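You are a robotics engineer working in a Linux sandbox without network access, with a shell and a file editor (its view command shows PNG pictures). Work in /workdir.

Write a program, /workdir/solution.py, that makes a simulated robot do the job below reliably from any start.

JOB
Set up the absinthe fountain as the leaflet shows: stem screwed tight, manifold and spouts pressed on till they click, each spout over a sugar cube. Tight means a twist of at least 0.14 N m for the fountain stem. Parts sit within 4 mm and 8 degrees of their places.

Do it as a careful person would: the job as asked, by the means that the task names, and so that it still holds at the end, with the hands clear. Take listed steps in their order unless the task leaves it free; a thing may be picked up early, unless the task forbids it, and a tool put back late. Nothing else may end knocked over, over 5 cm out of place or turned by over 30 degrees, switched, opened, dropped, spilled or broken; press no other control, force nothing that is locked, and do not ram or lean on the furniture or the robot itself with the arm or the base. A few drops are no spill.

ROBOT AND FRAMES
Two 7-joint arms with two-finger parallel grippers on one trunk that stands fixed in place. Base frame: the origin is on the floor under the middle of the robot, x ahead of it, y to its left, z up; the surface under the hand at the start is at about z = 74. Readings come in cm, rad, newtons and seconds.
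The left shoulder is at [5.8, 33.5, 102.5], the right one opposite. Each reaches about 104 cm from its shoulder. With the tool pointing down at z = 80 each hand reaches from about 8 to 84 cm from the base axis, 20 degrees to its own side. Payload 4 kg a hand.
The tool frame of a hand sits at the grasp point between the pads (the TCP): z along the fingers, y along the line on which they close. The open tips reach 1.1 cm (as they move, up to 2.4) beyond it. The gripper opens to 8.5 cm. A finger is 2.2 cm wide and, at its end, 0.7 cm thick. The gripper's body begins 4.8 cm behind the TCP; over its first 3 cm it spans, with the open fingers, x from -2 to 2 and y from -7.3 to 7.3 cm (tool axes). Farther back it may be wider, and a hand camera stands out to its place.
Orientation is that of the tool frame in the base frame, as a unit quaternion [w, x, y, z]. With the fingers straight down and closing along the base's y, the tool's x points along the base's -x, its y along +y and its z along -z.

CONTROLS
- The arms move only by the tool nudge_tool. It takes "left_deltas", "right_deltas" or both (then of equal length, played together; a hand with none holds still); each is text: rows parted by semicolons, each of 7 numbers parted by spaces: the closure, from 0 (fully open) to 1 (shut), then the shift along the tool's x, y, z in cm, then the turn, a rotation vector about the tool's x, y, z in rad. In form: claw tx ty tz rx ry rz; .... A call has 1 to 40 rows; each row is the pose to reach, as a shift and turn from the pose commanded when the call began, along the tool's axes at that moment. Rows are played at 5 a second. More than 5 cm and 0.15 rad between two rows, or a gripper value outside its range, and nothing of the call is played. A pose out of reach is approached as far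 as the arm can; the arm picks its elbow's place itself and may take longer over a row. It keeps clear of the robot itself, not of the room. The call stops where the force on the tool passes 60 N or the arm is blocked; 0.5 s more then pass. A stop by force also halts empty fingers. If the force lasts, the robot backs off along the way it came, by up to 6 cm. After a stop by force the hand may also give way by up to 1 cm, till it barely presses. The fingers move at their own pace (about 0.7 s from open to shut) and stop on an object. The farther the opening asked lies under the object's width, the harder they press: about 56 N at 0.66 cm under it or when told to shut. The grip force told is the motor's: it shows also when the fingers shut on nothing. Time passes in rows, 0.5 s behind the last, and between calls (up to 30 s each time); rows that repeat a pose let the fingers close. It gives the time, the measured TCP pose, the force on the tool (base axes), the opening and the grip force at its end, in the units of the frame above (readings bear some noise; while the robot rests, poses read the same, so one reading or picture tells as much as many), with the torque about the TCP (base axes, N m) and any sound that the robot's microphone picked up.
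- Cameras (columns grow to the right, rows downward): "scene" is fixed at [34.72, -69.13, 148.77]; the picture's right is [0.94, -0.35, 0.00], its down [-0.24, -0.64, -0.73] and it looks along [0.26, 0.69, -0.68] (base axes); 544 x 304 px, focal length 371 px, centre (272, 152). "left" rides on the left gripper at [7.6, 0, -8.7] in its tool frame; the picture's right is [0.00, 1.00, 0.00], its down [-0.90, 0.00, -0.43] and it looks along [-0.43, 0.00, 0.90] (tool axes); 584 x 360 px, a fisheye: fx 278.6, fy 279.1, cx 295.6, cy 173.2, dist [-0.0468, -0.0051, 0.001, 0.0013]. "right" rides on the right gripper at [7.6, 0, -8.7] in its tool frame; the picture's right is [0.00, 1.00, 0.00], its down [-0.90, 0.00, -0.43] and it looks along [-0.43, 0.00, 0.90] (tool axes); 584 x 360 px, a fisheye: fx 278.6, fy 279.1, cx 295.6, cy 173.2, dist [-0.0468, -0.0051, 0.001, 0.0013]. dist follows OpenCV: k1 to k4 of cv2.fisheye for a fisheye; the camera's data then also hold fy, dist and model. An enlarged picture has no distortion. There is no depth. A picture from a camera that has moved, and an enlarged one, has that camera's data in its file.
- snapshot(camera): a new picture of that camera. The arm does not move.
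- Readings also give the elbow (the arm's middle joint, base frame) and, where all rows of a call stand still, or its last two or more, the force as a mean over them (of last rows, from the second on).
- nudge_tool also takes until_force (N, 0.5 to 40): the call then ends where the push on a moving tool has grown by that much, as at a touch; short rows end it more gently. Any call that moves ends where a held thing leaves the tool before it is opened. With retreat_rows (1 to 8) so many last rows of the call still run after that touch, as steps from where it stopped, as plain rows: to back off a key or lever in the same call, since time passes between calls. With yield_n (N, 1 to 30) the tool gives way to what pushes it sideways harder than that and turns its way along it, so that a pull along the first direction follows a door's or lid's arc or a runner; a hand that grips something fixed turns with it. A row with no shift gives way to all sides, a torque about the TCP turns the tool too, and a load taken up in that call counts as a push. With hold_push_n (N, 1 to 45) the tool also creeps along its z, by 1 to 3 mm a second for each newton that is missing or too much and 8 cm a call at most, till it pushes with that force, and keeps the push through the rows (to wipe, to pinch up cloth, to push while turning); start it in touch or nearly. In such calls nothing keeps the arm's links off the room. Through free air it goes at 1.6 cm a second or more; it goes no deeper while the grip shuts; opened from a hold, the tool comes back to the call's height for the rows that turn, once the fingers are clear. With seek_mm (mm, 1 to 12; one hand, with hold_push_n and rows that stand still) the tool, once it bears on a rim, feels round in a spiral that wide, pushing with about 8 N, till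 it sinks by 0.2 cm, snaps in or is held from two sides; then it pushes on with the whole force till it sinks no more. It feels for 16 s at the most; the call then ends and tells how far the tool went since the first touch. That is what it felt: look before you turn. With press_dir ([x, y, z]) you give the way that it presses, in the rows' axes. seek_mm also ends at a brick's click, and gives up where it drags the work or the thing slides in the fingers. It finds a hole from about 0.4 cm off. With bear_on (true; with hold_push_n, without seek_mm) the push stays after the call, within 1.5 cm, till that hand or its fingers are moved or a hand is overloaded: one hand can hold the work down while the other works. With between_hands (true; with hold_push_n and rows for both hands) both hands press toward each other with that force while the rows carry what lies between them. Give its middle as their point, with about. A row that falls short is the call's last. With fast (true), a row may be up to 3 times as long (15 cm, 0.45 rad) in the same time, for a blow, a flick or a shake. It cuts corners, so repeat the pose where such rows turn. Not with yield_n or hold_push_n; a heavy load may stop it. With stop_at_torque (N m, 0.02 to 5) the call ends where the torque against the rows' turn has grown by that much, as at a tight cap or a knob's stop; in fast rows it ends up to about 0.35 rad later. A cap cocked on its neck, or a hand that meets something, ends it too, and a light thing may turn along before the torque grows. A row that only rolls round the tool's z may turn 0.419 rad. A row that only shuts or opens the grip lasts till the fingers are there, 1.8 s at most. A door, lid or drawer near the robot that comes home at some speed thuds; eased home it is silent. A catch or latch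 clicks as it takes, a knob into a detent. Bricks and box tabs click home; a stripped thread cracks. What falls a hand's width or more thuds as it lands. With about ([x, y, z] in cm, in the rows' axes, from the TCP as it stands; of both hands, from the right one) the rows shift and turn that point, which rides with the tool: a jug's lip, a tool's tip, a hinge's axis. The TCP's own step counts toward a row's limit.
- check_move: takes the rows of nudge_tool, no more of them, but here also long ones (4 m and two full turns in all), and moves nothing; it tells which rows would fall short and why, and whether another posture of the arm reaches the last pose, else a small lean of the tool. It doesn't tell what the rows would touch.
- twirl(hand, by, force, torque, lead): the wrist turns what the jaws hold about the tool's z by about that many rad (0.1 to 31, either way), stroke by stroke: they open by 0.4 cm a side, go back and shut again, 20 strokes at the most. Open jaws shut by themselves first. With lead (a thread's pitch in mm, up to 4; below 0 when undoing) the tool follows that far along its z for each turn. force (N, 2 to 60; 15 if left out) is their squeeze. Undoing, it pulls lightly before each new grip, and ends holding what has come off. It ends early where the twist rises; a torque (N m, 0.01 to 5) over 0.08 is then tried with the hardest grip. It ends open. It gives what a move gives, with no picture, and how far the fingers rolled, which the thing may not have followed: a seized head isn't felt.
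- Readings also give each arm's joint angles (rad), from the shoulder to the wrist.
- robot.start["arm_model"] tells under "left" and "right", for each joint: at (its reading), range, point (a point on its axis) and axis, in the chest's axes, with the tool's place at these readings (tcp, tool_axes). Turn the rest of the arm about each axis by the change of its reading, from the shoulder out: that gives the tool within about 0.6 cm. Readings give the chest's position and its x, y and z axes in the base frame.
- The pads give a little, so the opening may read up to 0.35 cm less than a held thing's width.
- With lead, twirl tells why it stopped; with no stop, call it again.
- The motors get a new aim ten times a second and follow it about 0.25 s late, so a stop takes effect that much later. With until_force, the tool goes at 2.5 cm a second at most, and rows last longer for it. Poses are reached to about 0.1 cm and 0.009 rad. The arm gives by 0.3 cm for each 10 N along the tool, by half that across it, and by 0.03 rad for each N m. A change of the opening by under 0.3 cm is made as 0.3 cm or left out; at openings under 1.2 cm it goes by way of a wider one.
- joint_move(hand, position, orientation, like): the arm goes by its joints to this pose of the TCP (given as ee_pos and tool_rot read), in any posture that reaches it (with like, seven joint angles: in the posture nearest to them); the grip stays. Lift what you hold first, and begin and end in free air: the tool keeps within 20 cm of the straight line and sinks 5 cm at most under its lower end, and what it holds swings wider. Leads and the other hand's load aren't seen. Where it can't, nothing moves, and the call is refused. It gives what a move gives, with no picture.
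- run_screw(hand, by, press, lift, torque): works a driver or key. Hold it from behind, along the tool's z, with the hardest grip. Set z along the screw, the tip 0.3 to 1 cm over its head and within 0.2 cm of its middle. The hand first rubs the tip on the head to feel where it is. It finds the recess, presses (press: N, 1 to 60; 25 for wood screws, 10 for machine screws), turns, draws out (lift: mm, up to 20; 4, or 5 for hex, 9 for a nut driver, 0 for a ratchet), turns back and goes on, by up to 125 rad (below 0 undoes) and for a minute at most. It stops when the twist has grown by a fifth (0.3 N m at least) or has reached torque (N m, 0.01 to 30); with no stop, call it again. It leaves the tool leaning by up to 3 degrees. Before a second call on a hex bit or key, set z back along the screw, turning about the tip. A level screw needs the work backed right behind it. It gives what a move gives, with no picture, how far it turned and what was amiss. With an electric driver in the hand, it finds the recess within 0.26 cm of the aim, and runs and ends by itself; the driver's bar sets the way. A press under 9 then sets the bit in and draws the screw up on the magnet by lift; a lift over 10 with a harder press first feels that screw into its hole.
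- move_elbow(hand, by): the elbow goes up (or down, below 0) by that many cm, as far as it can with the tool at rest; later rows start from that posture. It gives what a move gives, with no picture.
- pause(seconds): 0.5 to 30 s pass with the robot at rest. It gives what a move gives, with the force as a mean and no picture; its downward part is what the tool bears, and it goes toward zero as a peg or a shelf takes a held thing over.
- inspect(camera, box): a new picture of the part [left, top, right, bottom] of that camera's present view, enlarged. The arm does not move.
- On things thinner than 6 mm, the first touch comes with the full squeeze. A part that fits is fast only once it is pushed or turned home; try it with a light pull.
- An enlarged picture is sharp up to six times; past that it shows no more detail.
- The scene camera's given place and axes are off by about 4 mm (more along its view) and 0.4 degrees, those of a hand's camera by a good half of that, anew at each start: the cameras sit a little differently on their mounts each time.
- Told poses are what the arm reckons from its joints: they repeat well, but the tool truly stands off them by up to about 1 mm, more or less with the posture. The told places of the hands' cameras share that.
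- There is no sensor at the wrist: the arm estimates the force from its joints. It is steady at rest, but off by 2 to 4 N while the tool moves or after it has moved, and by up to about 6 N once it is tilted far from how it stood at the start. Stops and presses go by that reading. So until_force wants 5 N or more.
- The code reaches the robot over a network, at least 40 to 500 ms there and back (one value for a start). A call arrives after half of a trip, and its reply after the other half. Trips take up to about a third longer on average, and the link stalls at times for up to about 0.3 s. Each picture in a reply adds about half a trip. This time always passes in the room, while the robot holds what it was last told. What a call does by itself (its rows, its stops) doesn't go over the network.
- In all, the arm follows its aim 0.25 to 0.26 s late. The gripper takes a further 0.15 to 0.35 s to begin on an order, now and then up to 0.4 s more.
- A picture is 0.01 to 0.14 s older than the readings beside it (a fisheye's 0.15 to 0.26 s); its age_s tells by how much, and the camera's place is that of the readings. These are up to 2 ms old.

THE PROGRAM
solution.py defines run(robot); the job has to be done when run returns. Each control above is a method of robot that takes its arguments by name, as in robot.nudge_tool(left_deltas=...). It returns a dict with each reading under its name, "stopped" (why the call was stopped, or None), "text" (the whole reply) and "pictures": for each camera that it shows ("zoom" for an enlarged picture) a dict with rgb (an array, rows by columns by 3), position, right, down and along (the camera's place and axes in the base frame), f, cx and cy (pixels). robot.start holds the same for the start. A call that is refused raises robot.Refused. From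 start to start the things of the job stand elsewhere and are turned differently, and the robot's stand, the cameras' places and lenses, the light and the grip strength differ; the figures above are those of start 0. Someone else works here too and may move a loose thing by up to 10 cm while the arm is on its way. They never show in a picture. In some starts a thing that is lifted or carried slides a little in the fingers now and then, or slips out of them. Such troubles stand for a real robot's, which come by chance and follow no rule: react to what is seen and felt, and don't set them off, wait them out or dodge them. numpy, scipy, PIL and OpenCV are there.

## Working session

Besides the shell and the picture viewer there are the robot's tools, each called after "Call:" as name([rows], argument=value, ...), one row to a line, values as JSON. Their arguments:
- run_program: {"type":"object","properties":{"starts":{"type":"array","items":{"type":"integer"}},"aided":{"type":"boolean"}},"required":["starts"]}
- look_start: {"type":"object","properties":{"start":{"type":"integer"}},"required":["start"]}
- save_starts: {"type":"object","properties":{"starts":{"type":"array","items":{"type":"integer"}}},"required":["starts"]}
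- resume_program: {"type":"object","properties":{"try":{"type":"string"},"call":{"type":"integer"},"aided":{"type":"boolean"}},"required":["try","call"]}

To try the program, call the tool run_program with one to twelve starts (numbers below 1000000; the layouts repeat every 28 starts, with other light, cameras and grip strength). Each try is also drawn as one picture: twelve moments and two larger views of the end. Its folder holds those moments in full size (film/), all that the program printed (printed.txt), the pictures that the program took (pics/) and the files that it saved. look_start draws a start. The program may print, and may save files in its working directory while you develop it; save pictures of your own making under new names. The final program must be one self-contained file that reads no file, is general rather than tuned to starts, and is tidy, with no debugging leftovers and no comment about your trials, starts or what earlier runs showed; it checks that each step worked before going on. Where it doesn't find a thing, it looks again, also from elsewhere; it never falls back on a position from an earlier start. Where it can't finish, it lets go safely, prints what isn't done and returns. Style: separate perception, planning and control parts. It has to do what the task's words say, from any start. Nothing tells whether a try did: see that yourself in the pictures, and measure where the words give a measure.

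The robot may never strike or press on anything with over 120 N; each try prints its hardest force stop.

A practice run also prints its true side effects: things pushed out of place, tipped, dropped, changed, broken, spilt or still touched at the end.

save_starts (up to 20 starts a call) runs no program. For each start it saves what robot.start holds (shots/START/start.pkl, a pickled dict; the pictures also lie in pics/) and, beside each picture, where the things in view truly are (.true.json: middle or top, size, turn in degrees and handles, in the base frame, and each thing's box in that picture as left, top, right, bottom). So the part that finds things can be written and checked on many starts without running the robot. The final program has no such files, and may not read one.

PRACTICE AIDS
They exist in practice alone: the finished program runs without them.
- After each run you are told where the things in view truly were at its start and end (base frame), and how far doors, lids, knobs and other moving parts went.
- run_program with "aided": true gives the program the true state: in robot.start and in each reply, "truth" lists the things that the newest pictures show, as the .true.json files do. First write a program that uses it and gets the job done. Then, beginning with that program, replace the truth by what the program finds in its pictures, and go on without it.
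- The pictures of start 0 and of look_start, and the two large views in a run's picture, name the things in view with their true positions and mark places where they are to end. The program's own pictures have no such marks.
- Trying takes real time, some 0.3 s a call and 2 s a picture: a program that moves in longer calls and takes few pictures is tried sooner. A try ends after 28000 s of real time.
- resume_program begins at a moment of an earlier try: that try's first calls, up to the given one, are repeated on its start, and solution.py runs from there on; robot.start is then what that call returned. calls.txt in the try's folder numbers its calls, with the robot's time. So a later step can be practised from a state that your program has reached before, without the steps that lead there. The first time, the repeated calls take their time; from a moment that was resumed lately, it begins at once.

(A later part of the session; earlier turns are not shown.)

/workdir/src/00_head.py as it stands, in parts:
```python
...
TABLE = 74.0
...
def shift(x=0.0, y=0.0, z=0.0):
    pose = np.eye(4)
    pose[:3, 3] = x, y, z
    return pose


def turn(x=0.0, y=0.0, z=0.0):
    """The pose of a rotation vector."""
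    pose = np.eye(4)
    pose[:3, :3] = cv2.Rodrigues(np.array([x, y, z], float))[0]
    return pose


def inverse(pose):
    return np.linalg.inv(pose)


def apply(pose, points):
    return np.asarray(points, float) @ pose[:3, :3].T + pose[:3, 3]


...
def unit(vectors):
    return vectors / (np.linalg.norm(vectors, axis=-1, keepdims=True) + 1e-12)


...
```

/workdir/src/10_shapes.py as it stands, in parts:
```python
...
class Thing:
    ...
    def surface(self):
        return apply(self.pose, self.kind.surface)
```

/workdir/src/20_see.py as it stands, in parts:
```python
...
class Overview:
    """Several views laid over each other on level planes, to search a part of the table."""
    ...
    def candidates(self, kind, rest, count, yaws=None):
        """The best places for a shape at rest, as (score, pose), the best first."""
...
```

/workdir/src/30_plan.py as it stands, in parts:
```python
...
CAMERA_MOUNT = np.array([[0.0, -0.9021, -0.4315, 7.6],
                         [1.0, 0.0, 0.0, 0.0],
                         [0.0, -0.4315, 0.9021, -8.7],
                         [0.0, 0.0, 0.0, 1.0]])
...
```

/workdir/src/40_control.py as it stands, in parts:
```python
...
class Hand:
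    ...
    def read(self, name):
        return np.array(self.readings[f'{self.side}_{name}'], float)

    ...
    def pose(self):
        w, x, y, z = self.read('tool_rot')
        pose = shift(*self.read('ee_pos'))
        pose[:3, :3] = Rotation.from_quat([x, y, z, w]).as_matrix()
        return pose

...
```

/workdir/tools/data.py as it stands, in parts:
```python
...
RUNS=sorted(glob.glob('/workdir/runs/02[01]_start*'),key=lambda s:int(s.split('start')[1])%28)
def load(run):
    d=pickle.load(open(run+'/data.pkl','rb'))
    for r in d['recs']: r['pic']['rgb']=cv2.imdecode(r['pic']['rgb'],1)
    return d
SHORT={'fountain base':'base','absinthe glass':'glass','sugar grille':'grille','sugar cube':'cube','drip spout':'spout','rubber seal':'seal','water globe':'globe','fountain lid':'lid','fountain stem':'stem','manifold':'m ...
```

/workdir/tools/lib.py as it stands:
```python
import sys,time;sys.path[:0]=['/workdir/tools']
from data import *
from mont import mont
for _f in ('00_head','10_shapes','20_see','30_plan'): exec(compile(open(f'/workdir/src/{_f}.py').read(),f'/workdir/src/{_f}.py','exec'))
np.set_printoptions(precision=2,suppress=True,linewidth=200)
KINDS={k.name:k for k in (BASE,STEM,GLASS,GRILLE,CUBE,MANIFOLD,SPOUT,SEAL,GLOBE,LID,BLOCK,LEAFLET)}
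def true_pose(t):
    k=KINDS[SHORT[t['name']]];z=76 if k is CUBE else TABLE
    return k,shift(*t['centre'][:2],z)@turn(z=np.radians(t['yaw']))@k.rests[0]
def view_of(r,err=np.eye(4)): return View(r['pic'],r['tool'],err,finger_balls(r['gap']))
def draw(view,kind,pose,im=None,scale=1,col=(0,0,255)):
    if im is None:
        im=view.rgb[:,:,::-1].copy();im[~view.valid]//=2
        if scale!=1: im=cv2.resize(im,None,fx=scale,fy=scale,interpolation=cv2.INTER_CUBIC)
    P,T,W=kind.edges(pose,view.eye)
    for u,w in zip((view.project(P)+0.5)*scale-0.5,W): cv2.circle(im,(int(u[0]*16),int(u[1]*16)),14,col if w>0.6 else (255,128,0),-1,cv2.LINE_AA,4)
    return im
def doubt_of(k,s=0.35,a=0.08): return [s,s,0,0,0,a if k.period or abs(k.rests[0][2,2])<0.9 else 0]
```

```bash
cd /workdir; cat src/30_plan.py src/40_control.py
```

```text
# ----------------------------------------------------------------- planning

CAMERA_MOUNT = np.array([[0.0, -0.9021, -0.4315, 7.6],
                         [1.0, 0.0, 0.0, 0.0],
                         [0.0, -0.4315, 0.9021, -8.7],
                         [0.0, 0.0, 0.0, 1.0]])
FULL_GAP = 8.5


def tip_reach(gap):
    """How far the fingertips stand beyond the TCP at an opening."""
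    return np.interp(gap, [0, 2, 4, 6, 7.5, FULL_GAP], [2.45, 2.46, 2.28, 1.93, 1.5, 1.13])


def hand_balls(gap):
    """Balls (x, y, z, radius) in the tool frame that cover the hand."""
    tip, half = tip_reach(gap), gap / 2
    finger = [(x, half + out, tip - back, radius) for x in (-0.65, 0, 0.65)
              for out, back, radius in ((0.35, 0.4, 0.45), (0.65, 1.2, 0.7))]
    finger += [(0, half + 0.6, tip - 2.4, 1.15), (0, half + 0.8, tip - 3.8, 1.4), (0, half + 1.9, tip - 5.2, 1.4),
               (0, half * 0.55 + 3.6, -5.8, 1.6), (0, half * 0.25 + 4.9, -7.9, 1.8)]
    body = [(0, 0, -6.6, 2.2), (0, 0, -10.0, 3.9), (8.0, 0, -9.8, 2.2), (5.0, 0, -11.5, 1.8), (-4.2, 0, -10.0, 2.8)]
    body += [(5.6, y, -15.4, 2.6) for y in (-2.6, 0, 2.6)] + [(0, 0, -back, 4.8) for back in (14, 18, 22, 26, 31)]
    return np.array(finger + [(x, -y, z, r) for x, y, z, r in finger] + body)


def finger_balls(gap):
    """Those of the hand's balls that its own camera sees."""
    balls = hand_balls(gap)
    return balls[balls[:, 2] > -7]


class Kinematics:
    """An arm as shoulder, elbow and wrist, solved with the elbow up."""

    def __init__(self, model, chest):
        points, axes = np.array(model['point']), np.array(model['axis'])
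        corners = np.array([points[1], points[3], points[5], model['tcp']])
        links = np.diff(corners, axis=0)
        self.shoulder = np.array(chest) + [points[0, 0], points[0, 1], points[1, 2]]
        self.lengths = np.linalg.norm(links, axis=1)
        self.signs = np.ones(7)
        self.signs[0] = np.sign(axes[0, 2])
        self.signs[2::2] = np.sign(np.sum(axes[2::2] * links, axis=1))
        self.limits = np.array(model['range']) + [0.12, -0.12]
        self.flange = np.eye(4)
        self.flange[:3, :3] = np.round(self.forward(model['at'])[0][:3, :3].T @ np.array(model['tool_axes']).T)

    def forward(self, joints):
        """The tool's pose and the places of shoulder, elbow and wrist."""
        q = self.signs * joints
        pose, places = shift(*self.shoulder), []
        for k, length in enumerate(self.lengths):
            places.append(pose[:3, 3])
            pose = pose @ turn(z=q[2 * k]) @ turn(y=q[2 * k + 1]) @ shift(z=length)
        return pose @ turn(z=q[6]) @ self.flange, np.array(places)

    def span(self, bend):
        upper, fore, _ = self.lengths
        return np.sqrt(upper ** 2 + fore ** 2 + 2 * upper * fore * np.cos(bend))

    def wrist(self, pose):
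        return pose[:3, 3] - self.lengths[2] * pose[:3, 2] - self.shoulder

    def solve(self, pose):
        """The joint angles for a tool pose, or None where it is out of reach."""
        upper, fore, _ = self.lengths
        wrist = self.wrist(pose)
        cosine = (wrist @ wrist - upper ** 2 - fore ** 2) / (2 * upper * fore)
        if abs(cosine) >= 1:
            return None
        bend, swing = np.arccos(cosine), np.arctan2(wrist[1], wrist[0])
        lean = np.arctan2(np.hypot(*wrist[:2]), wrist[2]) - np.arctan2(fore * np.sin(bend), upper + fore * cosine)
        rest = (turn(z=swing) @ turn(y=lean + bend)).T @ pose @ self.flange.T
        for flip in (1, -1):
            joints = self.signs * [swing, lean, 0, bend, np.arctan2(flip * rest[1, 2], flip * rest[0, 2]),
                                   flip * np.arccos(np.clip(rest[2, 2], -1, 1)),
                                   np.arctan2(flip * rest[2, 1], -flip * rest[2, 0])]
            if abs(joints[4]) < 2.0 and np.all((joints > self.limits[:, 0]) & (joints < self.limits[:, 1])):
                return joints
        return None

    def raised(self, joints, height):
        """The posture with the tool higher up, drawn in as far as the reach asks."""
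        pose = lifted(self.forward(joints)[0], height)
        wrist = self.wrist(pose)
        room = np.sqrt(max(self.span(0.4) ** 2 - wrist[2] ** 2, 1.0))
        pose[:2, 3] -= wrist[:2] * max(0.0, 1 - room / np.hypot(*wrist[:2]))
        higher = self.solve(pose)
        return higher if higher is not None and np.abs(higher - joints).max() < 1.5 else None

    def balls(self, joints, gap, load=None):
        """Balls in the base frame that cover arm, hand and load (points in the tool frame)."""
        pose, (shoulder, elbow, wrist) = self.forward(joints)
        balls = hand_balls(gap)
        if load is not None:
            balls = np.vstack([balls, np.c_[load, np.full(len(load), 0.3)]])
        links = np.vstack([np.linspace(shoulder, elbow, 6), np.linspace(elbow, wrist, 5)])
        return np.vstack([np.c_[apply(pose, balls[:, :3]), balls[:, 3]], np.c_[links, np.full(len(links), 5.5)]])


class Space:
    """What a hand has to keep clear of: things, the other arm and the table."""

    def __init__(self, things, balls=None):
        self.tree = cKDTree(np.vstack([[[0, 0, 0]]] + [thing.surface() for thing in things]))
        self.balls = balls

    def gaps(self, balls):
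        """The room round each ball, the table left aside."""
        room = self.tree.query(balls[:, :3], distance_upper_bound=15)[0].clip(max=15) - balls[:, 3]
        if self.balls is not None:
            apart = np.linalg.norm(balls[:, None, :3] - self.balls[:, :3], axis=2) - self.balls[:, 3]
            room = np.minimum(room, apart.min(axis=1) - balls[:, 3])
        return room

    def clearance(self, balls):
        return min(self.gaps(balls).min(), (balls[:, 2] - balls[:, 3]).min() - TABLE)

    def hides(self, eye, point, spare):
        """Whether a thing stands in the line of sight, up to `spare` before its end."""
        ray = np.linspace(eye, point - unit(point - eye) * spare, 25)
        return self.gaps(np.c_[ray, np.zeros(len(ray))]).min() < 1.5


def plan_route(arm, start, goal, space, gap, load):
    """The postures to pass on the way to `goal`, each reached by a straight joint move."""
    def room(joints):
        return space.clearance(arm.balls(joints, gap, load))

    ends = [(arm.forward(q)[0][:3, 3], room(q)) for q in (start, goal)]

    def passable(a, b):
        path = np.linspace(a, b, 4 + int(np.abs((b - a) * [4, 4, 2, 3, 1.5, 2, 1]).sum() * 5))
        places = np.array([arm.forward(q)[0][:3, 3] for q in path])
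        if places[:, 2].min() < min(places[0, 2], places[-1, 2]) - 3.0:
            return False
        if np.linalg.norm(places - np.linspace(places[0], places[-1], len(path)), axis=1).max() > 14:
            return False
        return all(room(q) >= min([3.0] + [free - 0.3 + 0.2 * np.linalg.norm(place - end) for end, free in ends])
                   for q, place in zip(path, places))

    if passable(start, goal):
        return [goal]
    for height in (4, 8, 14, 22, 30):
        for shares in ((0.5,), (0, 1), (0, 0.5, 1), (0, 0.25, 0.5, 0.75, 1)):
            stops = [arm.raised(start + share * (goal - start), height) for share in shares]
            route = [start] + [stop for stop in stops if stop is not None] + [goal]
            if all(passable(a, b) for a, b in zip(route, route[1:])):
                return route[1:]
    return None


# ------------------------------------------------------------------ control

class Hand:
    """One arm with its gripper and its camera."""

    def __init__(self, robot, side, readings):
        self.robot, self.side, self.readings = robot, side, readings
        self.arm = Kinematics(robot.start['arm_model'][side], robot.start['chest position'])
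        self.outward = np.sign(self.arm.shoulder[1])
        self.aim = self.pose
        self.claw = float(np.clip(1 - self.gap / FULL_GAP, 0, 1))
        self.mount_error = np.eye(4)
        self.held = None
        self.hold = None

    def read(self, name):
        return np.array(self.readings[f'{self.side}_{name}'], float)

    @property
    def pose(self):
        w, x, y, z = self.read('tool_rot')
        pose = shift(*self.read('ee_pos'))
        pose[:3, :3] = Rotation.from_quat([x, y, z, w]).as_matrix()
        return pose

    @property
    def gap(self):
        return float(self.read('finger_gap'))

    @property
    def joints(self):
        return self.read('joint angles')

    @property
    def force(self):
        return self.read('contact_force')

    def load(self):
        """Points of the held thing in the tool frame."""
        return None if self.held is None else apply(self.hold, self.held.kind.surface[::5])

    def balls(self):
        return self.arm.balls(self.joints, self.gap, self.load())

    def call(self, control, **arguments):
        try:
            reply = getattr(self.robot, control)(**arguments)
        except self.robot.Refused as refusal:
            raise Trouble(f'{control} was refused: {refusal}') from None
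        self.readings.update(reply)
        if self.held is not None:
            self.held.pose = self.pose @ self.hold
        return reply

    def play(self, poses, **options):
        """Plays tool poses as rows, and keeps track of the commanded pose."""
        steps = [inverse(self.aim) @ pose for pose in poses]
        rows = [[self.claw, *step[:3, 3], *rotation_vector(step)] for step in steps]
        text = '; '.join(' '.join(f'{value:.4f}' for value in row) for row in rows)
        reply = self.call('nudge_tool', **{f'{self.side}_deltas': text}, **options)
        followed = not reply['stopped'] and 'hold_push_n' not in options and distance(self.pose, poses[-1]) < 2.0
        self.aim = poses[-1] if followed else self.pose
        return reply

    def line(self, target, step=2.5, **options):
        """Moves the tool straight to a pose."""
        way = inverse(self.aim) @ target
        spin = rotation_vector(way)
        count = int(min(40, 1 + max(np.linalg.norm(way[:3, 3]) / step, np.linalg.norm(spin) / 0.1)))
        return self.play([self.aim @ shift(*way[:3, 3] * share) @ turn(*spin * share)
                          for share in np.arange(1, count + 1) / count], **options)

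    def grip(self, gap):
        self.claw = float(np.clip(1 - gap / FULL_GAP, 0, 1))
        return self.play([self.aim])

    def swing(self, joints, pose=None):
        """Moves by the joints to a posture."""
        pose = self.arm.forward(joints)[0] if pose is None else pose
        x, y, z, w = Rotation.from_matrix(pose[:3, :3]).as_quat().tolist()
        reply = self.call('joint_move', hand=self.side, position=pose[:3, 3].tolist(),
                          orientation=[w, x, y, z], like=joints.tolist())
        self.aim = self.pose if reply['stopped'] else pose
        if reply['stopped']:
            raise Trouble(f'the {self.side} arm was stopped on its way: {reply["stopped"]}')

    def travel(self, target, space):
        """Goes to a tool pose by a way that is clear."""
        goal = self.arm.solve(target)
        route = None if goal is None else plan_route(self.arm, self.joints, goal, space, self.gap, self.load())
        if route is None:
            raise Trouble(f'the {self.side} arm finds no clear way')
        for stop in route[:-1]:
            self.swing(stop)
        self.swing(goal, target)
```

```bash
cd /workdir; cat dev/base.py; cat dev/p4.py dev/debug.py dev/qlib.py dev/q2.py dev/c1.py tools/data.py tools/mont.py tools/*.sh
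```

```text
import numpy as np, cv2, time, pickle
from scipy.spatial.transform import Rotation as Rot
np.set_printoptions(precision=3,suppress=True,linewidth=200)
def q2R(q): return Rot.from_quat([q[1],q[2],q[3],q[0]]).as_matrix()
def R2q(R):
    q=Rot.from_matrix(R).as_quat(); return [float(q[3]),float(q[0]),float(q[1]),float(q[2])]
def Rz(a): return Rot.from_rotvec([0,0,a]).as_matrix()
def Ry(a): return Rot.from_rotvec([0,a,0]).as_matrix()
def Rx(a): return Rot.from_rotvec([a,0,0]).as_matrix()
DOWN=np.diag([-1.,1,-1])
CAM=np.array([7.6,0,-8.7])
def LOG(*a):
    with open('log.txt','a') as f: print(*a,file=f)
class Arm:
    def __init__(s,robot,name,shared):
        s.robot=robot;s.name=name;s.sh=shared;s.claw=0.0
    def rd(s,k): return s.sh['r'][s.name+'_'+k]
    @property
    def p(s): return np.array(s.rd('ee_pos'),float)
    @property
    def R(s): return q2R(s.rd('tool_rot'))
    @property
    def F(s): return np.array(s.rd('contact_force'),float)
    @property
    def T(s): return np.array(s.rd('wrist_torque'),float)
    @property
    def gap(s): return s.rd('finger_gap')
    def upd(s,r):
        s.sh['r']={**s.sh['r'],**r};s.sh['last']=r;return r
    def log(s,tag,r):
        extra=[l for l in r['text'].split('\n') if not l.startswith(('t:','left_','right_','chest','left joints','right joints'))]
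        extra=[l.replace("the force on the tool changed by as much as was asked; the commanded pose now lies on the row's line, as far along as the tool got","UNTIL")[:300] for l in extra]
        extra+=[f'{k}={v}' for k,v in r.items() if not k.startswith(('left','right','chest','truth','text','pic','stopped')) and k!='t']
        f=lambda v,n=2:' '.join(f'{x:.{n}f}' for x in v)
        LOG(f"{r.get('t')} {s.name[0]} {tag} p={f(s.p)} F={f(s.F,1)} T={f(s.T)} g={s.gap}/{s.rd('gripper_force')} {' | '.join(extra)}")
    def rows(s,p,R,claw,step=4.0,rstep=0.13):
        p0,R0=s.p,s.R
        d=R0.T@(np.array(p)-p0); rv=Rot.from_matrix(R0.T@R).as_rotvec()
        n=max(1,int(np.ceil(np.linalg.norm(d)/step)),int(np.ceil(np.linalg.norm(rv)/rstep)))
        return [[claw,*(d*k/n),*(rv*k/n)] for k in range(1,n+1)]
    def send(s,rows,tag='',**kw):
        txt='; '.join(' '.join(f'{v:.4f}' for v in r) for r in rows)
        r=s.upd(s.robot.nudge_tool(**{s.name+'_deltas':txt},**kw)); s.log(tag,r); return r
    def move(s,p=None,R=None,claw=None,step=4.0,rstep=0.13,hold=0,tag='move',**kw):
        if claw is not None: s.claw=claw
        p=s.p if p is None else p; R=s.R if R is None else R
        while True:
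            rows=s.rows(p,R,s.claw,step,rstep)
            if len(rows)+hold<=40: return s.send(rows+rows[-1:]*hold,tag,**kw)
            r=s.send(rows[:min(40,len(rows)-1)],tag,**kw)
            if r['stopped']: return r
    def grip(s,gap):
        s.claw=float(np.clip(1-gap/8.5,0,1)); return s.send([[s.claw,0,0,0,0,0,0]],'grip')
    def snap(s): return s.robot.snapshot(camera=s.name)['pictures'][s.name]
    def zoom(s,box): return s.robot.inspect(camera=s.name,box=[int(v) for v in box])['pictures']['zoom']
    def look(s,target,dist,yaw=0,elev=np.pi/2):
        # camera at dist from target, looking along azimuth yaw, pitched down by elev
        R=Rz(yaw)@Ry(-(np.pi/2-elev)+0.4462)@DOWN
        al=R@np.array([-0.4315,0,0.9021])
        return s.move(np.array(target)-al*dist-R@CAM,R)
def arms(robot):
    sh={'r':dict(robot.start)}
    return Arm(robot,'left',sh),Arm(robot,'right',sh)
def things(r,name): return [t for t in r['truth'] if t['name']==name]
def project(pic,P):
    P=np.asarray(P,float); d=P-pic['position']
    x,y,z=d@pic['right'],d@pic['down'],d@pic['along']
    if pic.get('model')=='fisheye':
        r=np.hypot(x,y)+1e-12; th=np.arctan2(r,z); k=pic['dist']
        td=th*(1+k[0]*th**2+k[1]*th**4+k[2]*th**6+k[3]*th**8)
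        return np.stack([pic['cx']+pic['f']*td*x/r,pic['cy']+pic['fy']*td*y/r],-1)
    return np.stack([pic['cx']+pic['f']*x/z,pic['cy']+pic['f']*y/z],-1)
def alltruth(robot,L,R):
    T=list(robot.start['truth'])
    return T
def zoom_on(A,P,rad,pic=None):
    pic=pic or A.snap()
    c=project(pic,P); d=np.linalg.norm(np.array(P)-pic['position']); h=max(20,rad/d*280)
    return A.zoom([max(0,c[0]-h),max(0,c[1]-h),min(583,c[0]+h),min(359,c[1]+h)])
def rodr(ax,a):
    K=np.array([[0,-ax[2],ax[1]],[ax[2],0,-ax[0]],[-ax[1],ax[0],0]]);return np.eye(3)+np.sin(a)*K+(1-np.cos(a))*K@K
class Chain:
    def __init__(s,m,chest):
        s.at=np.array(m['at']);s.rng=np.array(m['range']);s.pt=np.array(m['point'])+chest
        s.ax=np.array(m['axis']);s.ax/=np.linalg.norm(s.ax,axis=1)[:,None]
        s.tcp=np.array(m['tcp'])+chest;s.R0=Rot.from_matrix(np.array(m['tool_axes']).T).as_matrix()
    def fk(s,q):
        R=np.eye(3);t=np.zeros(3);P=[];A=[]
        for a,p,ax,qq in zip(s.at,s.pt,s.ax,q):
            P.append(R@p+t);A.append(R@ax);r=rodr(ax,qq-a);t=t+R@(p-r@p);R=R@r
        return R@s.tcp+t,R@s.R0,np.array(P),np.array(A)
    def ik(s,p1,R1,q):
        q=np.array(q,float);lo,hi=s.rng[:,0]+0.08,s.rng[:,1]-0.08;lo[3]=0.25
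        for it in range(60):
            p,R,P,A=s.fk(q);J=np.vstack([np.cross(A,p-P).T/100,A.T])
            e=np.r_[(p1-p)/100,Rot.from_matrix(R1@R.T).as_rotvec()]
            Ji=J.T@np.linalg.inv(J@J.T+1e-4*np.eye(6))
            dq=Ji@e
            if it<40: dq+=(np.eye(7)-Ji@J)@(-0.5*q*np.array([0,0,1,0,0.2,0,0]))
            dq*=min(1,0.4/np.abs(dq).max());q=np.clip(q+dq,lo,hi)
            if np.abs(dq).max()<1e-4:break
        return q,np.linalg.norm(e)
    def solve(s,p,R):
        az=np.arctan2(p[1]-s.pt[0][1],p[0]-s.pt[0][0])*s.ax[0][2]
        c=[s.ik(np.array(p,float),R,[az,.5,0,1.4,0,1.2,q7]) for q7 in (-2,0,2)]
        c=[(abs(q[2])+abs(q[4])*.3+abs(q[6])*.05,i,q) for i,(q,e) in enumerate(c) if e<2e-3]
        return min(c)[2] if c else None
def goto(s,p,R,depth=0):
    q=s.chain.solve(p,R)
    if q is None: raise RuntimeError(f'no ik {s.name} {p}')
    try:
        r=s.upd(s.robot.joint_move(hand=s.name,position=[float(v) for v in p],orientation=R2q(R),like=[float(v) for v in q]));s.log('goto',r);return r
    except s.robot.Refused:
        LOG('refused',p)
        if depth>1: raise
        q0=np.array(s.rd('joint angles'));pm,Rm,_,_=s.chain.fk((q0+q)/2)
        goto(s,(s.p+np.array(p))/2+np.array([0,0,2]),Rm,depth+1);return goto(s,p,R,depth+1)
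Arm.goto=goto
_arms=arms
def arms(robot):
    L,R=_arms(robot)
    m=robot.start.get('arm_model') or pickle.load(open('/workdir/shots/1/start.pkl','rb'))['arm_model']
    for A in (L,R):
        A.chain=Chain(m[A.name],np.array([0,0,102.48]))
    return L,R
def frame(z,y):
    z=np.array(z,float);z/=np.linalg.norm(z);y=np.array(y,float);y-=z*(y@z);y/=np.linalg.norm(y)
    return np.stack([np.cross(y,z),y,z],1)

def tip(g): return 1.13+np.sqrt(5.7**2-(g/2-0.49)**2)-4.29-0.05*(1-g/8.5)
def settle(s,p,R,n=2):
    for i in range(n):
        if np.linalg.norm(s.p-p)>0.04 or np.linalg.norm(Rot.from_matrix(s.R.T@R).as_rotvec())>0.004: s.move(p,R,tag='settle')
Arm.settle=settle
def T(r,name,k=0):
    t=things(r,name)[k];return np.array(t['centre']),np.radians(t['yaw'])
def uv(a): return np.array([np.cos(a),np.sin(a),0])
Z=np.array([0,0,1.])
def tr(robot,name,cam='scene'):
    r=robot.snapshot(camera=cam)
    LOG('TRUTH',[(t['centre'],t['yaw'],t['tilt'],t['foot_top_z']) for t in r['truth'] if t['name']==name]);return r
def call(s,name,**kw):
    r=s.upd(getattr(s.robot,name)(**kw));s.log(name,r);return r
Arm.call=call
def yawR(A,p,yaws):
    best=None
    for y in yaws:
        q=A.chain.solve(p,Rz(y)@DOWN)
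        if q is not None:
            c=abs(q[2])*5+abs(q[6])
            if best is None or c<best[0]: best=(c,y)
    return best[1]
def cur(robot,name,near,cams=('scene','left','right')):
    for cam in cams:
        ts=things(robot.snapshot(camera=cam),name)
        ts=[t for t in ts if np.linalg.norm(np.array(t['centre'][:2])-near[:2])<4]
        if ts: LOG('TRUTH',name,[(t['centre'],t['yaw'],t['tilt'],t['foot_top_z']) for t in ts]);return ts[0]
def pick(A,c,ztip,w,yaw,squeeze,open_=None,high=100):
    RA=Rz(yaw)@DOWN;g=np.array([c[0],c[1],ztip+tip(w)])
    A.grip(open_ or min(8.5,w+2.5));A.goto([c[0],c[1],high],RA);A.move(g+Z*2,RA);A.move(g,RA,step=1);A.grip(max(0,w-squeeze))
    A.move([c[0],c[1],high],RA);return g
def press(A,fmax=52):
    for i in range(25):
        F=A.R.T@(A.F-A.F0)
        if -F[2]>fmax: return False
        dz=min(0.3,(fmax+2+F[2])*0.03)
        row=[A.claw,F[0]*0.015,F[1]*0.015,dz,0,0,0]
        r=A.send([row]*4,'press')
        if r.get('heard'): return True
def hand_spout(robot,A,B,c,yaw,H,pitch=0):
    xs=uv(yaw);zs=np.cross(xs,Z)
    o=np.array([c[0],c[1],74.75])-3.125*xs-0.475*zs
    g=o+3.72*xs+1.18*zs;g[2]=74.15+tip(2.6)
    RA=frame(-Z,-zs)@Ry(pitch)
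    A.grip(4.5);A.goto(g+Z*12,RA);A.move(g+Z*2,RA);A.move(g,RA,step=1);A.grip(0)
    Rs=RA.T@np.stack([xs,Z,zs],1);os_=RA.T@(o-A.p)
    A.move(g+Z*15,RA);cur(robot,'drip spout',g,(A.name,))
    Rw=np.stack([[-1,0,0],[0,-1,0],[0,0,1.]],1)
    RA=Rw@Rs.T;pA=H-RA@os_
    RB=frame(-Z,[0,-1,0])
    pb=H+Rw@[0.4,0,0.1+tip(1.4)]
    B.grip(3.2);B.goto(pb+Z*10+[0,22,0],RB);A.goto(pA,RA);B.move(pb+Z*10,RB)
    cur(robot,'drip spout',H+Rw@[3.1,0,0],(B.name,));LOG('expected',H+Rw@[3.125,0,0.475]);zoom_on(B,H+Rw@[3,0,0],6)
    B.move(pb,RB,step=2);B.grip(0);zoom_on(B,H+Rw@[3,0,0],6)
    A.grip(4.5);A.move(pA-RA[:,2]*10,RA)
    cur(robot,'drip spout',H+Rw@[3.1,0,0],(B.name,));zoom_on(B,H+Rw@[3,0,0],6);zoom_on(A,H+Rw@[3,0,0],6)
    A.move(pA-RA[:,2]*18+Z*4,RA);A.goto([40,-35,105],Rz(-2)@DOWN)
    return RB.T@Rw,RB.T@(H-pb)
def run(robot):
    L,R=arms(robot);A,B=L,R;sA=1
    c,yaw=T(robot.start,'fountain stem');u=uv(yaw)
    bc,byaw=T(robot.start,'fountain base')
    g=c+u*(5.4-6.2);g[2]=74+0.25+tip(2.6)
    RA=frame(-Z,np.cross(-Z,-u))
    A.grip(5);A.goto(g+Z*12,RA);A.move(g+Z*2,RA);A.move(g,RA,step=1);A.grip(0)
    A.move(g+Z*15,RA)
    a=np.array([0,-sA,0.]);b=-Z
    H=np.array([45,0,98.])
    RA=Rx(np.radians(-2))@frame(a,np.cross(a,b));RB=frame(b,np.cross(b,a))
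    B.goto(H-b*14+a*3,RB);B.grip(5)
    A.goto(H,RA)
    ctr=H+a*(g[2]-75.6)
    tr(robot,'fountain stem','right');LOG('expected',ctr-b*0.8)
    pb=ctr-b*(11.2-5.4)-b*0.0
    B.move(pb,RB);B.grip(0);robot.inspect(camera='scene',box=[130,0,330,160])
    A.grip(6);A.move(H-a*10,RA)
    tr(robot,'fountain stem','left');zoom_on(A,ctr,8)
    A.move(H-a*18+Z*5,RA)
    A.goto([45,35,105],Rz(1.5)@DOWN)
    RB=Rz(-5)@DOWN
    B.goto([bc[0],bc[1],77+11.2+3],RB)
    tr(robot,'fountain stem','right')
    B.move([bc[0],bc[1],77+11.2+0.5],RB)
    tr(robot,'fountain stem','right')
    B.move(B.p-Z*2.5,RB,step=0.1,until_force=6)
    tr(robot,'fountain stem','right')
    for k in range(3):
        B.send([[1,0,0,0,0,0,-0.3*i] for i in range(1,6)],'turn',hold_push_n=6)
        tr(robot,'fountain stem','right')

# ---- dev only: logging
import time as _time, pickle as _pickle
np.set_printoptions(precision=2,suppress=True,linewidth=200)
def LOG(*a):
    with open('log.txt','a') as f: print(*a,file=f)
_call=Hand.call
_N=[0]
def _logged(s,control,**kw):
    _N[0]+=1
    try: r=_call(s,control,**kw)
    except Trouble as e:
        LOG('#',_N[0],s.side[0],control,'TROUBLE',e);raise
    f=lambda v,n=2:' '.join(f'{x:.{n}f}' for x in v)
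    if control in('snapshot','inspect'):
        LOG(f"#{_N[0]} {s.side[0]} {control}");return r
    extra=[l for l in r['text'].split('\n') if not l.startswith(('t:','left_','right_','chest','left joints','right joints'))]
    extra=[l.replace("the force on the tool changed by as much as was asked; the commanded pose now lies on the row's line, as far along as the tool got","UNTIL")[:330] for l in extra]
    o=' '.join(f'{k}={v}' for k,v in kw.items() if k not in('hand','position','orientation','like') and 'deltas' not in k)
    LOG(f"#{_N[0]} {r.get('t')} {s.side[0]} {control[:5]} {o} p={f(s.pose[:3,3])} F={f(s.force,1)} g={s.gap}/{s.read('gripper_force')} {' | '.join(extra)}")
    return r
Hand.call=_logged
def TRUTH(hand,name,near=None,cams=('own','scene','left','right')):
    for cam in cams:
        ts=[t for t in hand.call('snapshot',camera=hand.side if cam=='own' else cam)['truth'] if t['name']==name]
        if near is not None: ts=[t for t in ts if np.linalg.norm(np.array(t['centre'][:2])-np.array(near[:2]))<5]
        if ts: LOG('   TRUTH',name,[(t['centre'],t['yaw'],t['tilt'],t['foot_top_z']) for t in ts]);return ts[0]
FLIP=0
def hands(robot):
    rd=dict(robot.start);return Hand(robot,'left',rd),Hand(robot,'right',rd)
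def zoom(h,P,rad):
    C=h.pose@CAMERA_MOUNT;v=apply(inverse(C),P);th=np.arctan2(np.hypot(*v[:2]),v[2]);c=np.array([295.6,173.2])+278.6*th*unit(v[:2]);r=max(20,rad/np.linalg.norm(v)*280)
    return h.call('inspect',camera=h.side,box=[int(max(0,c[0]-r)),int(max(0,c[1]-r)),int(min(583,c[0]+r)),int(min(359,c[1]+r))])
def dn(x,y,z,yaw): return shift(x,y,z)@turn(z=yaw)@DOWN
def rel(h,dz): return lifted(h.aim,dz)
def pick(h,sp,x,y,ztip,w,yaw,sq,high):
    G=dn(x,y,ztip+tip_reach(w),yaw);h.grip(min(8.5,w+2.5));h.travel(lifted(G,11),sp);h.line(lifted(G,2));h.line(G,step=1);LOG('   want',G[:3,3]);h.grip(w-sq);h.line(dn(x,y,high,yaw));return G[2,3]
def seek(h,push=12,mm=4): return h.play([h.aim]*3,hold_push_n=push,seek_mm=mm)
def trials(L,name,x,y,z,yaw,offs,clear):
    for dx,dy in offs:
        LOG('--- offset',dx,dy)
        L.line(dn(x+dx,y+dy,z+clear,yaw));L.line(dn(x+dx,y+dy,z-0.3,yaw),step=0.15,until_force=5);h=L.pose[2,3]-z;LOG('   height',round(h,2))
        if h>0.2: seek(L,8,4);LOG('   height',round(L.pose[2,3]-z,2))
        TRUTH(L,name,(x,y));L.line(lifted(L.aim,clear))
def run(robot):
    L,R=hands(robot);bx,by=54.4,7.0;u=np.array([np.cos(np.radians(-76)),np.sin(np.radians(-76))])
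    sp=Space([Thing([[bx,by,z] for z in range(74,89)]+[[62,-43,85],[37,18.7,83],[68.9,43.5,83]])])
    R.grip(6);R.line(rel(R,10));R.travel(dn(38,-35,105,-2),sp)
    x,y=np.array([bx,by])-9.7*u;yaw=1.8
    z=pick(L,sp,68.9,43.5,80.4,5.5,yaw,0.3,90)
    L.travel(dn(x,y,z+5,yaw),sp)
    trials(L,'absinthe glass',x,y,z+1.2,yaw,[(0,0),(0.2,0),(-0.2,0),(0,0.2),(0,-0.2),(0.22,0.22),(-0.22,0.22),(0.05,0.05)],1.2)
    L.line(rel(L,-1.2),step=0.15,until_force=5);L.grip(7.5);L.line(rel(L,9));t=TRUTH(L,'absinthe glass',(x,y));x,y=t['centre'][:2]
    z=pick(L,sp,55.7,35.8,74.75,5.7,yaw,0.3,91)
    L.travel(dn(x,y,z+13,yaw),sp)
    trials(L,'sugar grille',x,y,z+9.3,yaw,[(0,0),(0.2,0),(-0.2,0),(0,0.2),(0,-0.2),(0.22,0.22),(-0.22,0.22),(0.05,0.05)],1.3)
    L.line(rel(L,-1.3),step=0.15,until_force=5);L.grip(7.5);L.line(rel(L,9));TRUTH(L,'sugar grille',(x,y));TRUTH(L,'absinthe glass',(x,y))
    L.travel(dn(38,40,105,1.8),sp)
    G=dn(40,-8.8,75.8+2.46,-2)@shift(y=1.8);R.grip(2.3);R.travel(lifted(G,11),sp);R.line(lifted(G,2.5));R.line(G,step=0.5,until_force=8)
    for g in(1.5,1.0,0.6): R.grip(g);zoom(R,[40,-8.8,76],5)
    TRUTH(R,'rubber seal');R.line(lifted(G,6));TRUTH(R,'rubber seal');zoom(R,[40,-8.8,82],5);R.line(G);R.grip(2.3);R.line(lifted(G,8));TRUTH(R,'rubber seal')
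def viewpoint(h,point,space,back,yaws,side=0.0,leans=(0,0.2,0.4,0.6)):
    out=np.array(point)-h.arm.shoulder;tang=unit(np.array([out[1],-out[0],0]));best=None
    for lean in leans:
        for yaw in yaws:
            T=shift(*point)@turn(*tang*lean)@turn(z=yaw)@DOWN@shift(0,side,-back);q=h.arm.solve(T)
            if q is None or q[3]<0.4 or space.clearance(h.arm.balls(q,8.5))<2: continue
            c=np.abs(q-h.joints).max()+lean*20
            if best is None or c<best[0]: best=(c,T)
    return None if best is None else best[1]
def run(robot):
    L,R=hands(robot);seen={};recs=[]
    def note(r):
        for t in r['truth']:
            k=[k for k in seen if k[0]==t['name'] and np.hypot(k[1]-t['centre'][0],k[2]-t['centre'][1])<1]
            seen[k[0] if k else (t['name'],*t['centre'][:2])]=t
    def keep(h,r,tag,name=None):
        note(r);pic=dict(r['pictures'].get('zoom') or r['pictures'][h.side]);pic['rgb']=cv2.imencode('.png',pic['rgb'])[1]
        recs.append(dict(tag=tag,side=h.side,tool=h.pose,gap=h.gap,pic=pic,truth=r['truth'],thing=name))
    note(robot.start)
    wall=Thing([[80+k*0.7,y,74+k] for k in range(28) for y in range(-25,45,2)])
    park=lambda h:dn(33,46*h.outward,106,h.outward*0.9)
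    for h,o in((L,R),(R,L)): h.travel(park(h),Space([wall],o.balls()))
    for h,o,ys in((L,R,(50,19)),(R,L,(-34,-8))):
        for y,xs in zip(ys,((38,55,69),(67,55,38))):
            for x in xs:
                az=np.arctan2(y-h.arm.shoulder[1],x-h.arm.shoulder[0])
                T=dn(x,y,102,az+0.3*h.outward*(1 if abs(y)<25 else -1))
                if h.arm.solve(T) is None: LOG('survey pose out of reach',x,y);continue
                h.travel(T,Space([wall],o.balls()));keep(h,h.call('snapshot',camera=h.side),'survey')
        h.travel(park(h),Space([wall],o.balls()))
    things=[t for t in seen.values() if t['name'].split()[-1] in 'base glass grille cube spout seal globe lid stem manifold block leaflet'.split() and -50<t['centre'][1]<70];obs=[]
    for t in things:
        c=np.array(t['centre']);s=np.array(t['size']);T=shift(*c)@turn(z=np.radians(t['yaw']))
        if 'leaflet' in t['name']: obs.append(Thing(apply(T,[[x,-9.6+19.2*k,-13.2+26.5*k] for x in range(-21,22,2) for k in np.linspace(0,1,14)])))
        else: obs.append(Thing([[c[0]+dx,c[1]+dy,t['foot_top_z'][1]] for dx in(-2.5,0,2.5) for dy in(-2.5,0,2.5)]))
    LOG('things',len(things))
    for h,o in((L,R),(R,L)):
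        sp=Space(obs,o.balls());d=lambda t,a:np.hypot(*(np.array(t['centre'][:2])-a.arm.shoulder[:2]))
        t=min([t for t in things if t['name'] in('sugar grille','rubber seal','fountain lid','manifold')],key=lambda t:abs(d(t,h)-48));P=[*t['centre'][:2],t['foot_top_z'][1]]
        az=np.arctan2(P[1]-h.arm.shoulder[1],P[0]-h.arm.shoulder[0])
        for k,(back,side) in enumerate(((8,0),(22,7),(8,0),(22,-7),(8,0),(22,7),(8,0),(22,-7))):
            T=viewpoint(h,P,sp,back,[az+h.outward*(0.4+k*np.pi/4)],side)
            if T is None: LOG('no calibration view',k);continue
            h.travel(T,sp);keep(h,zoom(h,P,4.2),'calib',t)
        for t in sorted([t for t in things if d(t,h)<=d(t,o) and 'leaflet' not in t['name']],key=lambda t:t['centre'][1]):
            big=max(t['size']);P=[*t['centre'][:2],t['foot_top_z'][1]]
            for k in range(2):
                y0=np.random.rand()*6.28
                T=viewpoint(h,P,sp,(20 if big>14 else 12 if big>7 and t['tilt']>45 else 9),y0+np.array([0,0.4,-0.4]))
                if T is None: T=viewpoint(h,P,sp,11,around(12))
                if T is None: LOG('no view',t);continue
                try: h.travel(T,sp)
                except Trouble as e: LOG('TROUBLE',e);continue
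                keep(h,zoom(h,t['centre'],big/2+2),'close',t)
                if k: keep(h,h.call('snapshot',camera=h.side),'wide',t)
        h.travel(park(h),sp)
    _pickle.dump(dict(recs=recs,things=list(seen.values())),open('data.pkl','wb'))
import pickle,glob,cv2,numpy as np
RUNS=sorted(glob.glob('/workdir/runs/02[01]_start*'),key=lambda s:int(s.split('start')[1])%28)
def load(run):
    d=pickle.load(open(run+'/data.pkl','rb'))
    for r in d['recs']: r['pic']['rgb']=cv2.imdecode(r['pic']['rgb'],1)
    return d
SHORT={'fountain base':'base','absinthe glass':'glass','sugar grille':'grille','sugar cube':'cube','drip spout':'spout','rubber seal':'seal','water globe':'globe','fountain lid':'lid','fountain stem':'stem','manifold':'manifold','spout block':'block','fountain leaflet':'leaflet'}
import sys,cv2,numpy as np
def mont(files,out,cols=3,scale=1.0,label=True):
    ims=[]
    for f in files:
        im=cv2.imread(f) if isinstance(f,str) else f
        if scale!=1: im=cv2.resize(im,None,fx=scale,fy=scale,interpolation=cv2.INTER_CUBIC if scale>1 else cv2.INTER_AREA)
        if label and isinstance(f,str): cv2.putText(im,'/'.join(f.split('/')[-3:]),(3,12),0,0.4,(0,255,255),1)
        ims.append(im)
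    h=max(i.shape[0] for i in ims);w=max(i.shape[1] for i in ims)
    rows=(len(ims)+cols-1)//cols
    M=np.zeros((rows*h,cols*w,3),np.uint8)
    for k,i in enumerate(ims):
        r,c=divmod(k,cols);M[r*h:r*h+i.shape[0],c*w:c*w+i.shape[1]]=i
    cv2.imwrite(out,M)
if __name__=='__main__':
    mont(sys.argv[4:],sys.argv[1],int(sys.argv[2]),float(sys.argv[3]))
#!/bin/bash
ls -d /workdir/runs/* | sort | tail -${1:-1}
#!/bin/bash
cd /workdir; D=$(tools/last.sh); cat $D/log.txt | tail -${1:-100}; tail -5 $D/printed.txt; ls $D/pics/*zoom.png >/dev/null 2>&1 && python3 tools/mont.py tmp/m.png 3 ${2:-0.8} $(ls $D/pics/*zoom.png | tail -${3:-9})
```

View /workdir/start0/pics/000_scene.png

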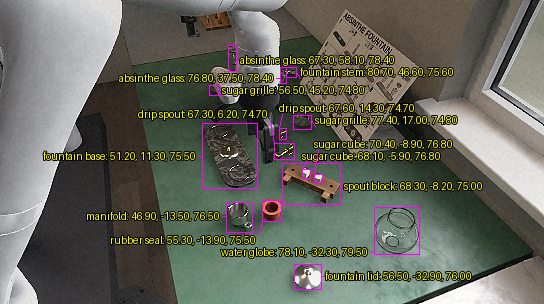

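```bash
cd /workdir; cat > tmp/s1.py <<'E'
exec(open('tools/lib.py').read())
for idx in map(int,sys.argv[1].split(',')):
    d=load(RUNS[idx]);t=time.time()
    views=[view_of(r) for r in d['recs'] if r['tag']=='survey']
    O=Overview(views,(28,-52),(100,70));print(RUNS[idx],len(views),'rectify',round(time.time()-t,1))
    for name,k in KINDS.items():
        t=time.time();T=[true_pose(x)[1] for x in d['things'] if SHORT.get(x['name'])==name]
        rest=k.rests[0] if k is not CUBE else shift(z=2)
        yaws=np.radians(np.arange(-120,-60,3)) if k is LEAFLET else None
        C=O.candidates(k,rest,12,yaws);out=[]
        for s,P in C[:len(T)+3]:
            e=min([np.linalg.norm(apply(P,k.middle)-apply(Q,k.middle)) for Q in T] or [99])
            near=min(d['things'],key=lambda x:np.linalg.norm(np.array(x['centre'][:2])-apply(P,k.middle)[:2]))
            out.append(f'*{s:.2f}({e:.1f})' if e<1.5 else f'{s:.2f}:{SHORT.get(near["name"],"?")[:4]}')
        print(f'  {name:9s}',len(T),' '.join(out),round(time.time()-t,1))
E
python3 tmp/s1.py 1,4
```

```text
/workdir/runs/021_start29 12 rectify 0.6
  base      1 *0.61(0.4) 0.29:leaf 0.29:leaf 0.28:base 1.4
  stem      1 *0.44(0.6) 0.35:base 0.35:base 0.35:base 1.1
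  glass     2 *0.55(0.3) *0.50(0.2) 0.34:glob 0.30:seal 0.29:base 0.3
  grille    2 0.72:base 0.70:base *0.61(0.5) *0.60(0.4) 0.56:base 0.0
  cube      2 *0.59(0.5) *0.58(0.6) 0.42:leaf 0.42:leaf 0.41:leaf 0.1
  manifold  1 *0.51(0.6) 0.50:base 0.48:base 0.45:cube 0.4
  spout     2 *0.49(0.5) *0.44(0.5) 0.31:spou 0.23:spou 0.21:stem 0.6
  seal      1 *0.83(0.6) 0.24:glas 0.24:base 0.24:base 0.0
  globe     1 *0.61(0.6) 0.54:glas 0.46:glas 0.28:base 0.1
  lid       1 0.69:base 0.69:base *0.61(0.6) 0.60:base 0.0
  block     1 *0.51(0.6) 0.47:cube 0.19:cube 0.19:cube 1.0
  leaflet   1 *0.31(0.4) 0.21:leaf 0.18:leaf 0.18:leaf 0.6
/workdir/runs/021_start32 12 rectify 0.5
  base      1 *0.64(0.1) 0.31:base 0.31:base 0.30:base 1.3
  stem      1 *0.42(0.1) 0.34:base 0.34:base 0.34:base 1.1
  glass     2 *0.49(0.3) *0.43(0.3) 0.42:glob 0.33:base 0.31:base 0.2
  grille    2 0.77:base 0.74:base *0.65(0.2) *0.62(0.1) 0.57:base 0.0
  cube      2 *0.53(0.1) *0.48(0.2) 0.43:leaf 0.43:leaf 0.42:lid 0.1
  manifold  1 *0.54(0.1) 0.49:base 0.49:base 0.47:base 0.4
  spout     2 *0.45(0.4) *0.42(0.4) 0.24:base 0.24:spou 0.23:base 0.5
  seal      1 *0.86(0.1) 0.27:base 0.25:base 0.24:mani 0.0
  globe     1 *0.67(0.0) 0.39:base 0.38:glas 0.30:glas 0.1
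  lid       1 0.74:base 0.72:base 0.66:gril 0.63:gril 0.0
  block     1 *0.51(0.2) 0.47:cube 0.22:? 0.21:? 1.1
  leaflet   1 *0.32(0.1) 0.18:leaf 0.16:glas 0.16:leaf 0.5
```

```bash
cd /workdir; cat > tmp/c2.py <<'E'
exec(open('tools/lib.py').read())
import pickle
def calibrate(views,kind,pose,depth):
    top=np.array([0,0,kind.surface[:,2].max()]);sight=[]
    for v in views:
        P,s=fit(kind,pose,[v],[0.35,0.35,0,0,0,0]);P,s=fit(kind,P,[v],[0.1,0.1,0.25,0,0,0]);sight.append((apply(P,top),s))
    def err(x): return CAMERA_MOUNT@shift(*x[:3])@turn(*x[3:6])@inverse(CAMERA_MOUNT)
    def misfit(x):
        out=[x[:3]/0.22,x[3:6]/0.004]
        for v,(p,s) in zip(views,sight):
            d=apply(v.tool@err(x)@inverse(v.tool),p)-[x[6],x[7],TABLE+top[2]];u=unit(p-v.eye)
            out.append((d-u*(d@u)*(1-depth))/0.03)
        return np.concatenate(out)
    r=optimize.least_squares(misfit,np.r_[np.zeros(6),pose[:2,3]],x_scale=[1,1,1,.02,.02,.02,1,1])
    return err(r.x),r.x,np.sqrt(np.mean(r.fun[6:]**2))*0.03,[round(s,2) for p,s in sight]
out={}
for run in RUNS:
    d=load(run)
    for side in('left','right'):
        rs=[r for r in d['recs'] if r['tag']=='calib' and r['side']==side]
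        k,T=true_pose(rs[0]['thing']);E,x,rms,sc=calibrate([view_of(r) for r in rs],k,T,0.15);out[run,side]=E
        es=[];e0=[]
        for r in d['recs']:
            if r['tag']=='close' and r['side']==side and SHORT[r['thing']['name']] in('seal','manifold','lid','globe','glass','grille','cube'):
                k2,T2=true_pose(r['thing']);P,s=fit(k2,T2,[view_of(r,E)],doubt_of(k2,0.2));es.append(P[:2,3]-T2[:2,3])
        es=np.array(es)
        print(run[-7:],side[0],k.name,len(rs),x[:3],np.degrees(x[3:6]),'pt',x[6:]-T[:2,3],'rms',round(rms,3),min(sc),'| mean',es.mean(0),'sd',es.std(0),'max',round(np.abs(es).max(),2),flush=True)
pickle.dump(out,open('tmp/mounts.pkl','wb'))
E
python3 tmp/c2.py; python3 - <<'E'
import sys;sys.path[:0]=['/workdir/tools']
from data import *
for run in RUNS:
    d=pickle.load(open(run+'/data.pkl','rb'));print([t['foot_top_z'] for t in d['things'] if t['name']=='fountain base'],end='')
E
```

```text
_start0 l grille 8 [ 0.09 -0.24  0.15] [-0.04 -0.09 -0.15] pt [0.07 0.01] rms 0.011 0.69 | mean [0.05 0.03] sd [0.02 0.02] max 0.1
[[74.0, 77.0]][[74.0, 77.0]][[74.0, 77.0]][[74.0, 77.0]][[74.0, 77.0]][[74.0, 77.0]][[74.0, 77.0]][[74.0, 77.0]][[74.0, 77.0]][[74.0, 77.0]][[74.0, 77.0]][[74.0, 77.0]][[74.0, 77.0]][[74.0, 77.0]]Traceback (most recent call last):
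  File "/workdir/tmp/c2.py", line 24, in <module>
    if r['tag']=='close' and r['side']==side and SHORT[r['thing']['name']] in('seal','manifold','lid','globe','glass','grille','cube'):
                                                 ~~~~~^^^^^^^^^^^^^^^^^^^^
KeyError: 'violet bottle'
```

```bash
cd /workdir; sed -i "s/SHORT\[r\['thing'\]\['name'\]\]/SHORT.get(r['thing']['name'])/" tmp/c2.py; python3 tmp/c2.py
```

```text
_start0 l grille 8 [ 0.09 -0.24  0.15] [-0.04 -0.09 -0.15] pt [0.07 0.01] rms 0.011 0.69 | mean [0.05 0.03] sd [0.02 0.02] max 0.1
_start0 r lid 8 [-0.   -0.1   0.24] [-0.05 -0.12 -0.09] pt [-0.07 -0.07] rms 0.014 0.85 | mean [-0.06 -0.09] sd [0.03 0.02] max 0.14
start29 l grille 8 [-0.   -0.04  0.47] [-0.28 -0.11 -0.08] pt [0. 0.] rms 0.021 0.65 | mean [ 0.03 -0.01] sd [0.02 0.03] max 0.06
start29 r lid 8 [0.2  0.11 0.12] [-0.05 -0.11  0.14] pt [-0.24 -0.06] rms 0.019 0.83 | mean [-0.21 -0.05] sd [0.02 0.02] max 0.24
_start2 l grille 8 [ 0.03 -0.08 -0.14] [0.15 0.04 0.12] pt [0.01 0.04] rms 0.025 0.72 | mean [0.   0.04] sd [0.02 0.03] max 0.09
_start2 r seal 8 [-0.02  0.12  0.09] [0.06 0.08 0.07] pt [ 0.17 -0.11] rms 0.021 0.8 | mean [ 0.14 -0.09] sd [0.03 0.03] max 0.2
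_start3 l grille 8 [ 0.28  0.03 -0.13] [-0.17 -0.02  0.16] pt [0.04 0.08] rms 0.015 0.66 | mean [0.05 0.06] sd [0.04 0.03] max 0.1
_start3 r lid 8 [ 0.28 -0.09  0.07] [-0.16 -0.2  -0.27] pt [-0.15  0.01] rms 0.008 0.86 | mean [-0.13  0.03] sd [0.03 0.05] max 0.17
start32 l grille 8 [-0.17 -0.06 -0.37] [-0.    0.03 -0.04] pt [ 0.08 -0.04] rms 0.013 0.73 | mean [ 0.1  -0.04] sd [0.03 0.02] max 0.16
start32 r seal 8 [-0.03 -0.09 -0.05] [-0.23  0.21  0.07] pt [-0.1   0.27] rms 0.013 0.8 | mean [-0.06  0.22] sd [0.03 0.03] max 0.26
_start5 l lid 8 [ 0.23  0.2  -0.43] [-0.06 -0.02 -0.04] pt [-0.07 -0.05] rms 0.008 0.85 | mean [-0.07 -0.06] sd [0.02 0.04] max 0.12
_start5 r manifold 8 [-0.19 -0.09  0.23] [-0.03 -0.16  0.09] pt [ 0.23 -0.06] rms 0.015 0.7 | mean [ 0.25 -0.04] sd [0.04 0.05] max 0.3
start34 l grille 8 [ 0.08  0.13 -0.1 ] [ 0.05  0.18 -0.3 ] pt [-0.04 -0.07] rms 0.019 0.64 | mean [-0.03 -0.03] sd [0.02 0.06] max 0.11
start34 r manifold 8 [ 0.    0.03 -0.14] [-0.21 -0.31 -0.11] pt [-0.03  0.07] rms 0.016 0.68 | mean [-0.06  0.1 ] sd [0.03 0.04] max 0.18
_start7 l grille 8 [-0.13 -0.08 -0.7 ] [ 0.39 -0.07  0.12] pt [0.09 0.02] rms 0.024 0.53 | mean [ 0.06 -0.01] sd [0.03 0.06] max 0.14
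_start7 r seal 8 [-0.1  -0.27  0.02] [-0.28 -0.13 -0.07] pt [0.05 0.12] rms 0.017 0.77 | mean [0.   0.18] sd [0.04 0.03] max 0.22
start36 l manifold 8 [-0.09 -0.18  0.1 ] [-0.22 -0.1  -0.07] pt [ 0.03 -0.07] rms 0.016 0.6 | mean [-0.04 -0.  ] sd [0.03 0.04] max 0.11
start36 r manifold 8 [-0.1   0.14 -0.26] [-0.09 -0.14  0.11] pt [ 0.19 -0.02] rms 0.018 0.67 | mean [ 0.14 -0.  ] sd [0.05 0.04] max 0.22
_start9 l lid 8 [0.09 0.09 0.27] [-0.07  0.17 -0.  ] pt [0.08 0.01] rms 0.01 0.86 | mean [0.02 0.02] sd [0.03 0.04] max 0.09
_start9 r lid 8 [0.07 0.21 0.  ] [0.08 0.09 0.34] pt [-0.18 -0.07] rms 0.007 0.85 | mean [-0.19 -0.  ] sd [0.04 0.05] max 0.24
start38 l manifold 8 [-0.09  0.08  0.22] [-0.19  0.16  0.06] pt [ 0.02 -0.04] rms 0.024 0.67 | mean [ 0.04 -0.04] sd [0.04 0.03] max 0.11
start38 r seal 8 [ 0.05 -0.13 -0.17] [ 0.13 -0.02  0.02] pt [0.02 0.22] rms 0.017 0.82 | mean [0.01 0.18] sd [0.05 0.04] max 0.25
start11 l grille 8 [ 0.17  0.14 -0.28] [-0.12 -0.19 -0.22] pt [0.08 0.09] rms 0.012 0.61 | mean [0.06 0.06] sd [0.03 0.03] max 0.12
start11 r seal 8 [-0.1   0.05 -0.06] [ 0.08  0.23 -0.1 ] pt [-0.13  0.04] rms 0.014 0.83 | mean [-0.11  0.03] sd [0.04 0.02] max 0.17
start40 l manifold 8 [ 0.13  0.   -0.28] [-0.13  0.06 -0.08] pt [0.   0.13] rms 0.023 0.57 | mean [-0.07  0.11] sd [0.02 0.03] max 0.15
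start40 r lid 8 [-0.12  0.05 -0.15] [-0.02 -0.26 -0.02] pt [ 0.13 -0.  ] rms 0.018 0.79 | mean [ 0.18 -0.03] sd [0.04 0.02] max 0.27
start13 l grille 8 [ 0.24  0.07 -0.22] [-0.15 -0.2   0.05] pt [-0.02  0.14] rms 0.015 0.74 | mean [-0.07  0.08] sd [0.03 0.03] max 0.13
start13 r lid 8 [0.09 0.1  0.  ] [-0.34  0.15  0.11] pt [ 0.06 -0.1 ] rms 0.021 0.86 | mean [ 0.03 -0.12] sd [0.04 0.05] max 0.24
```

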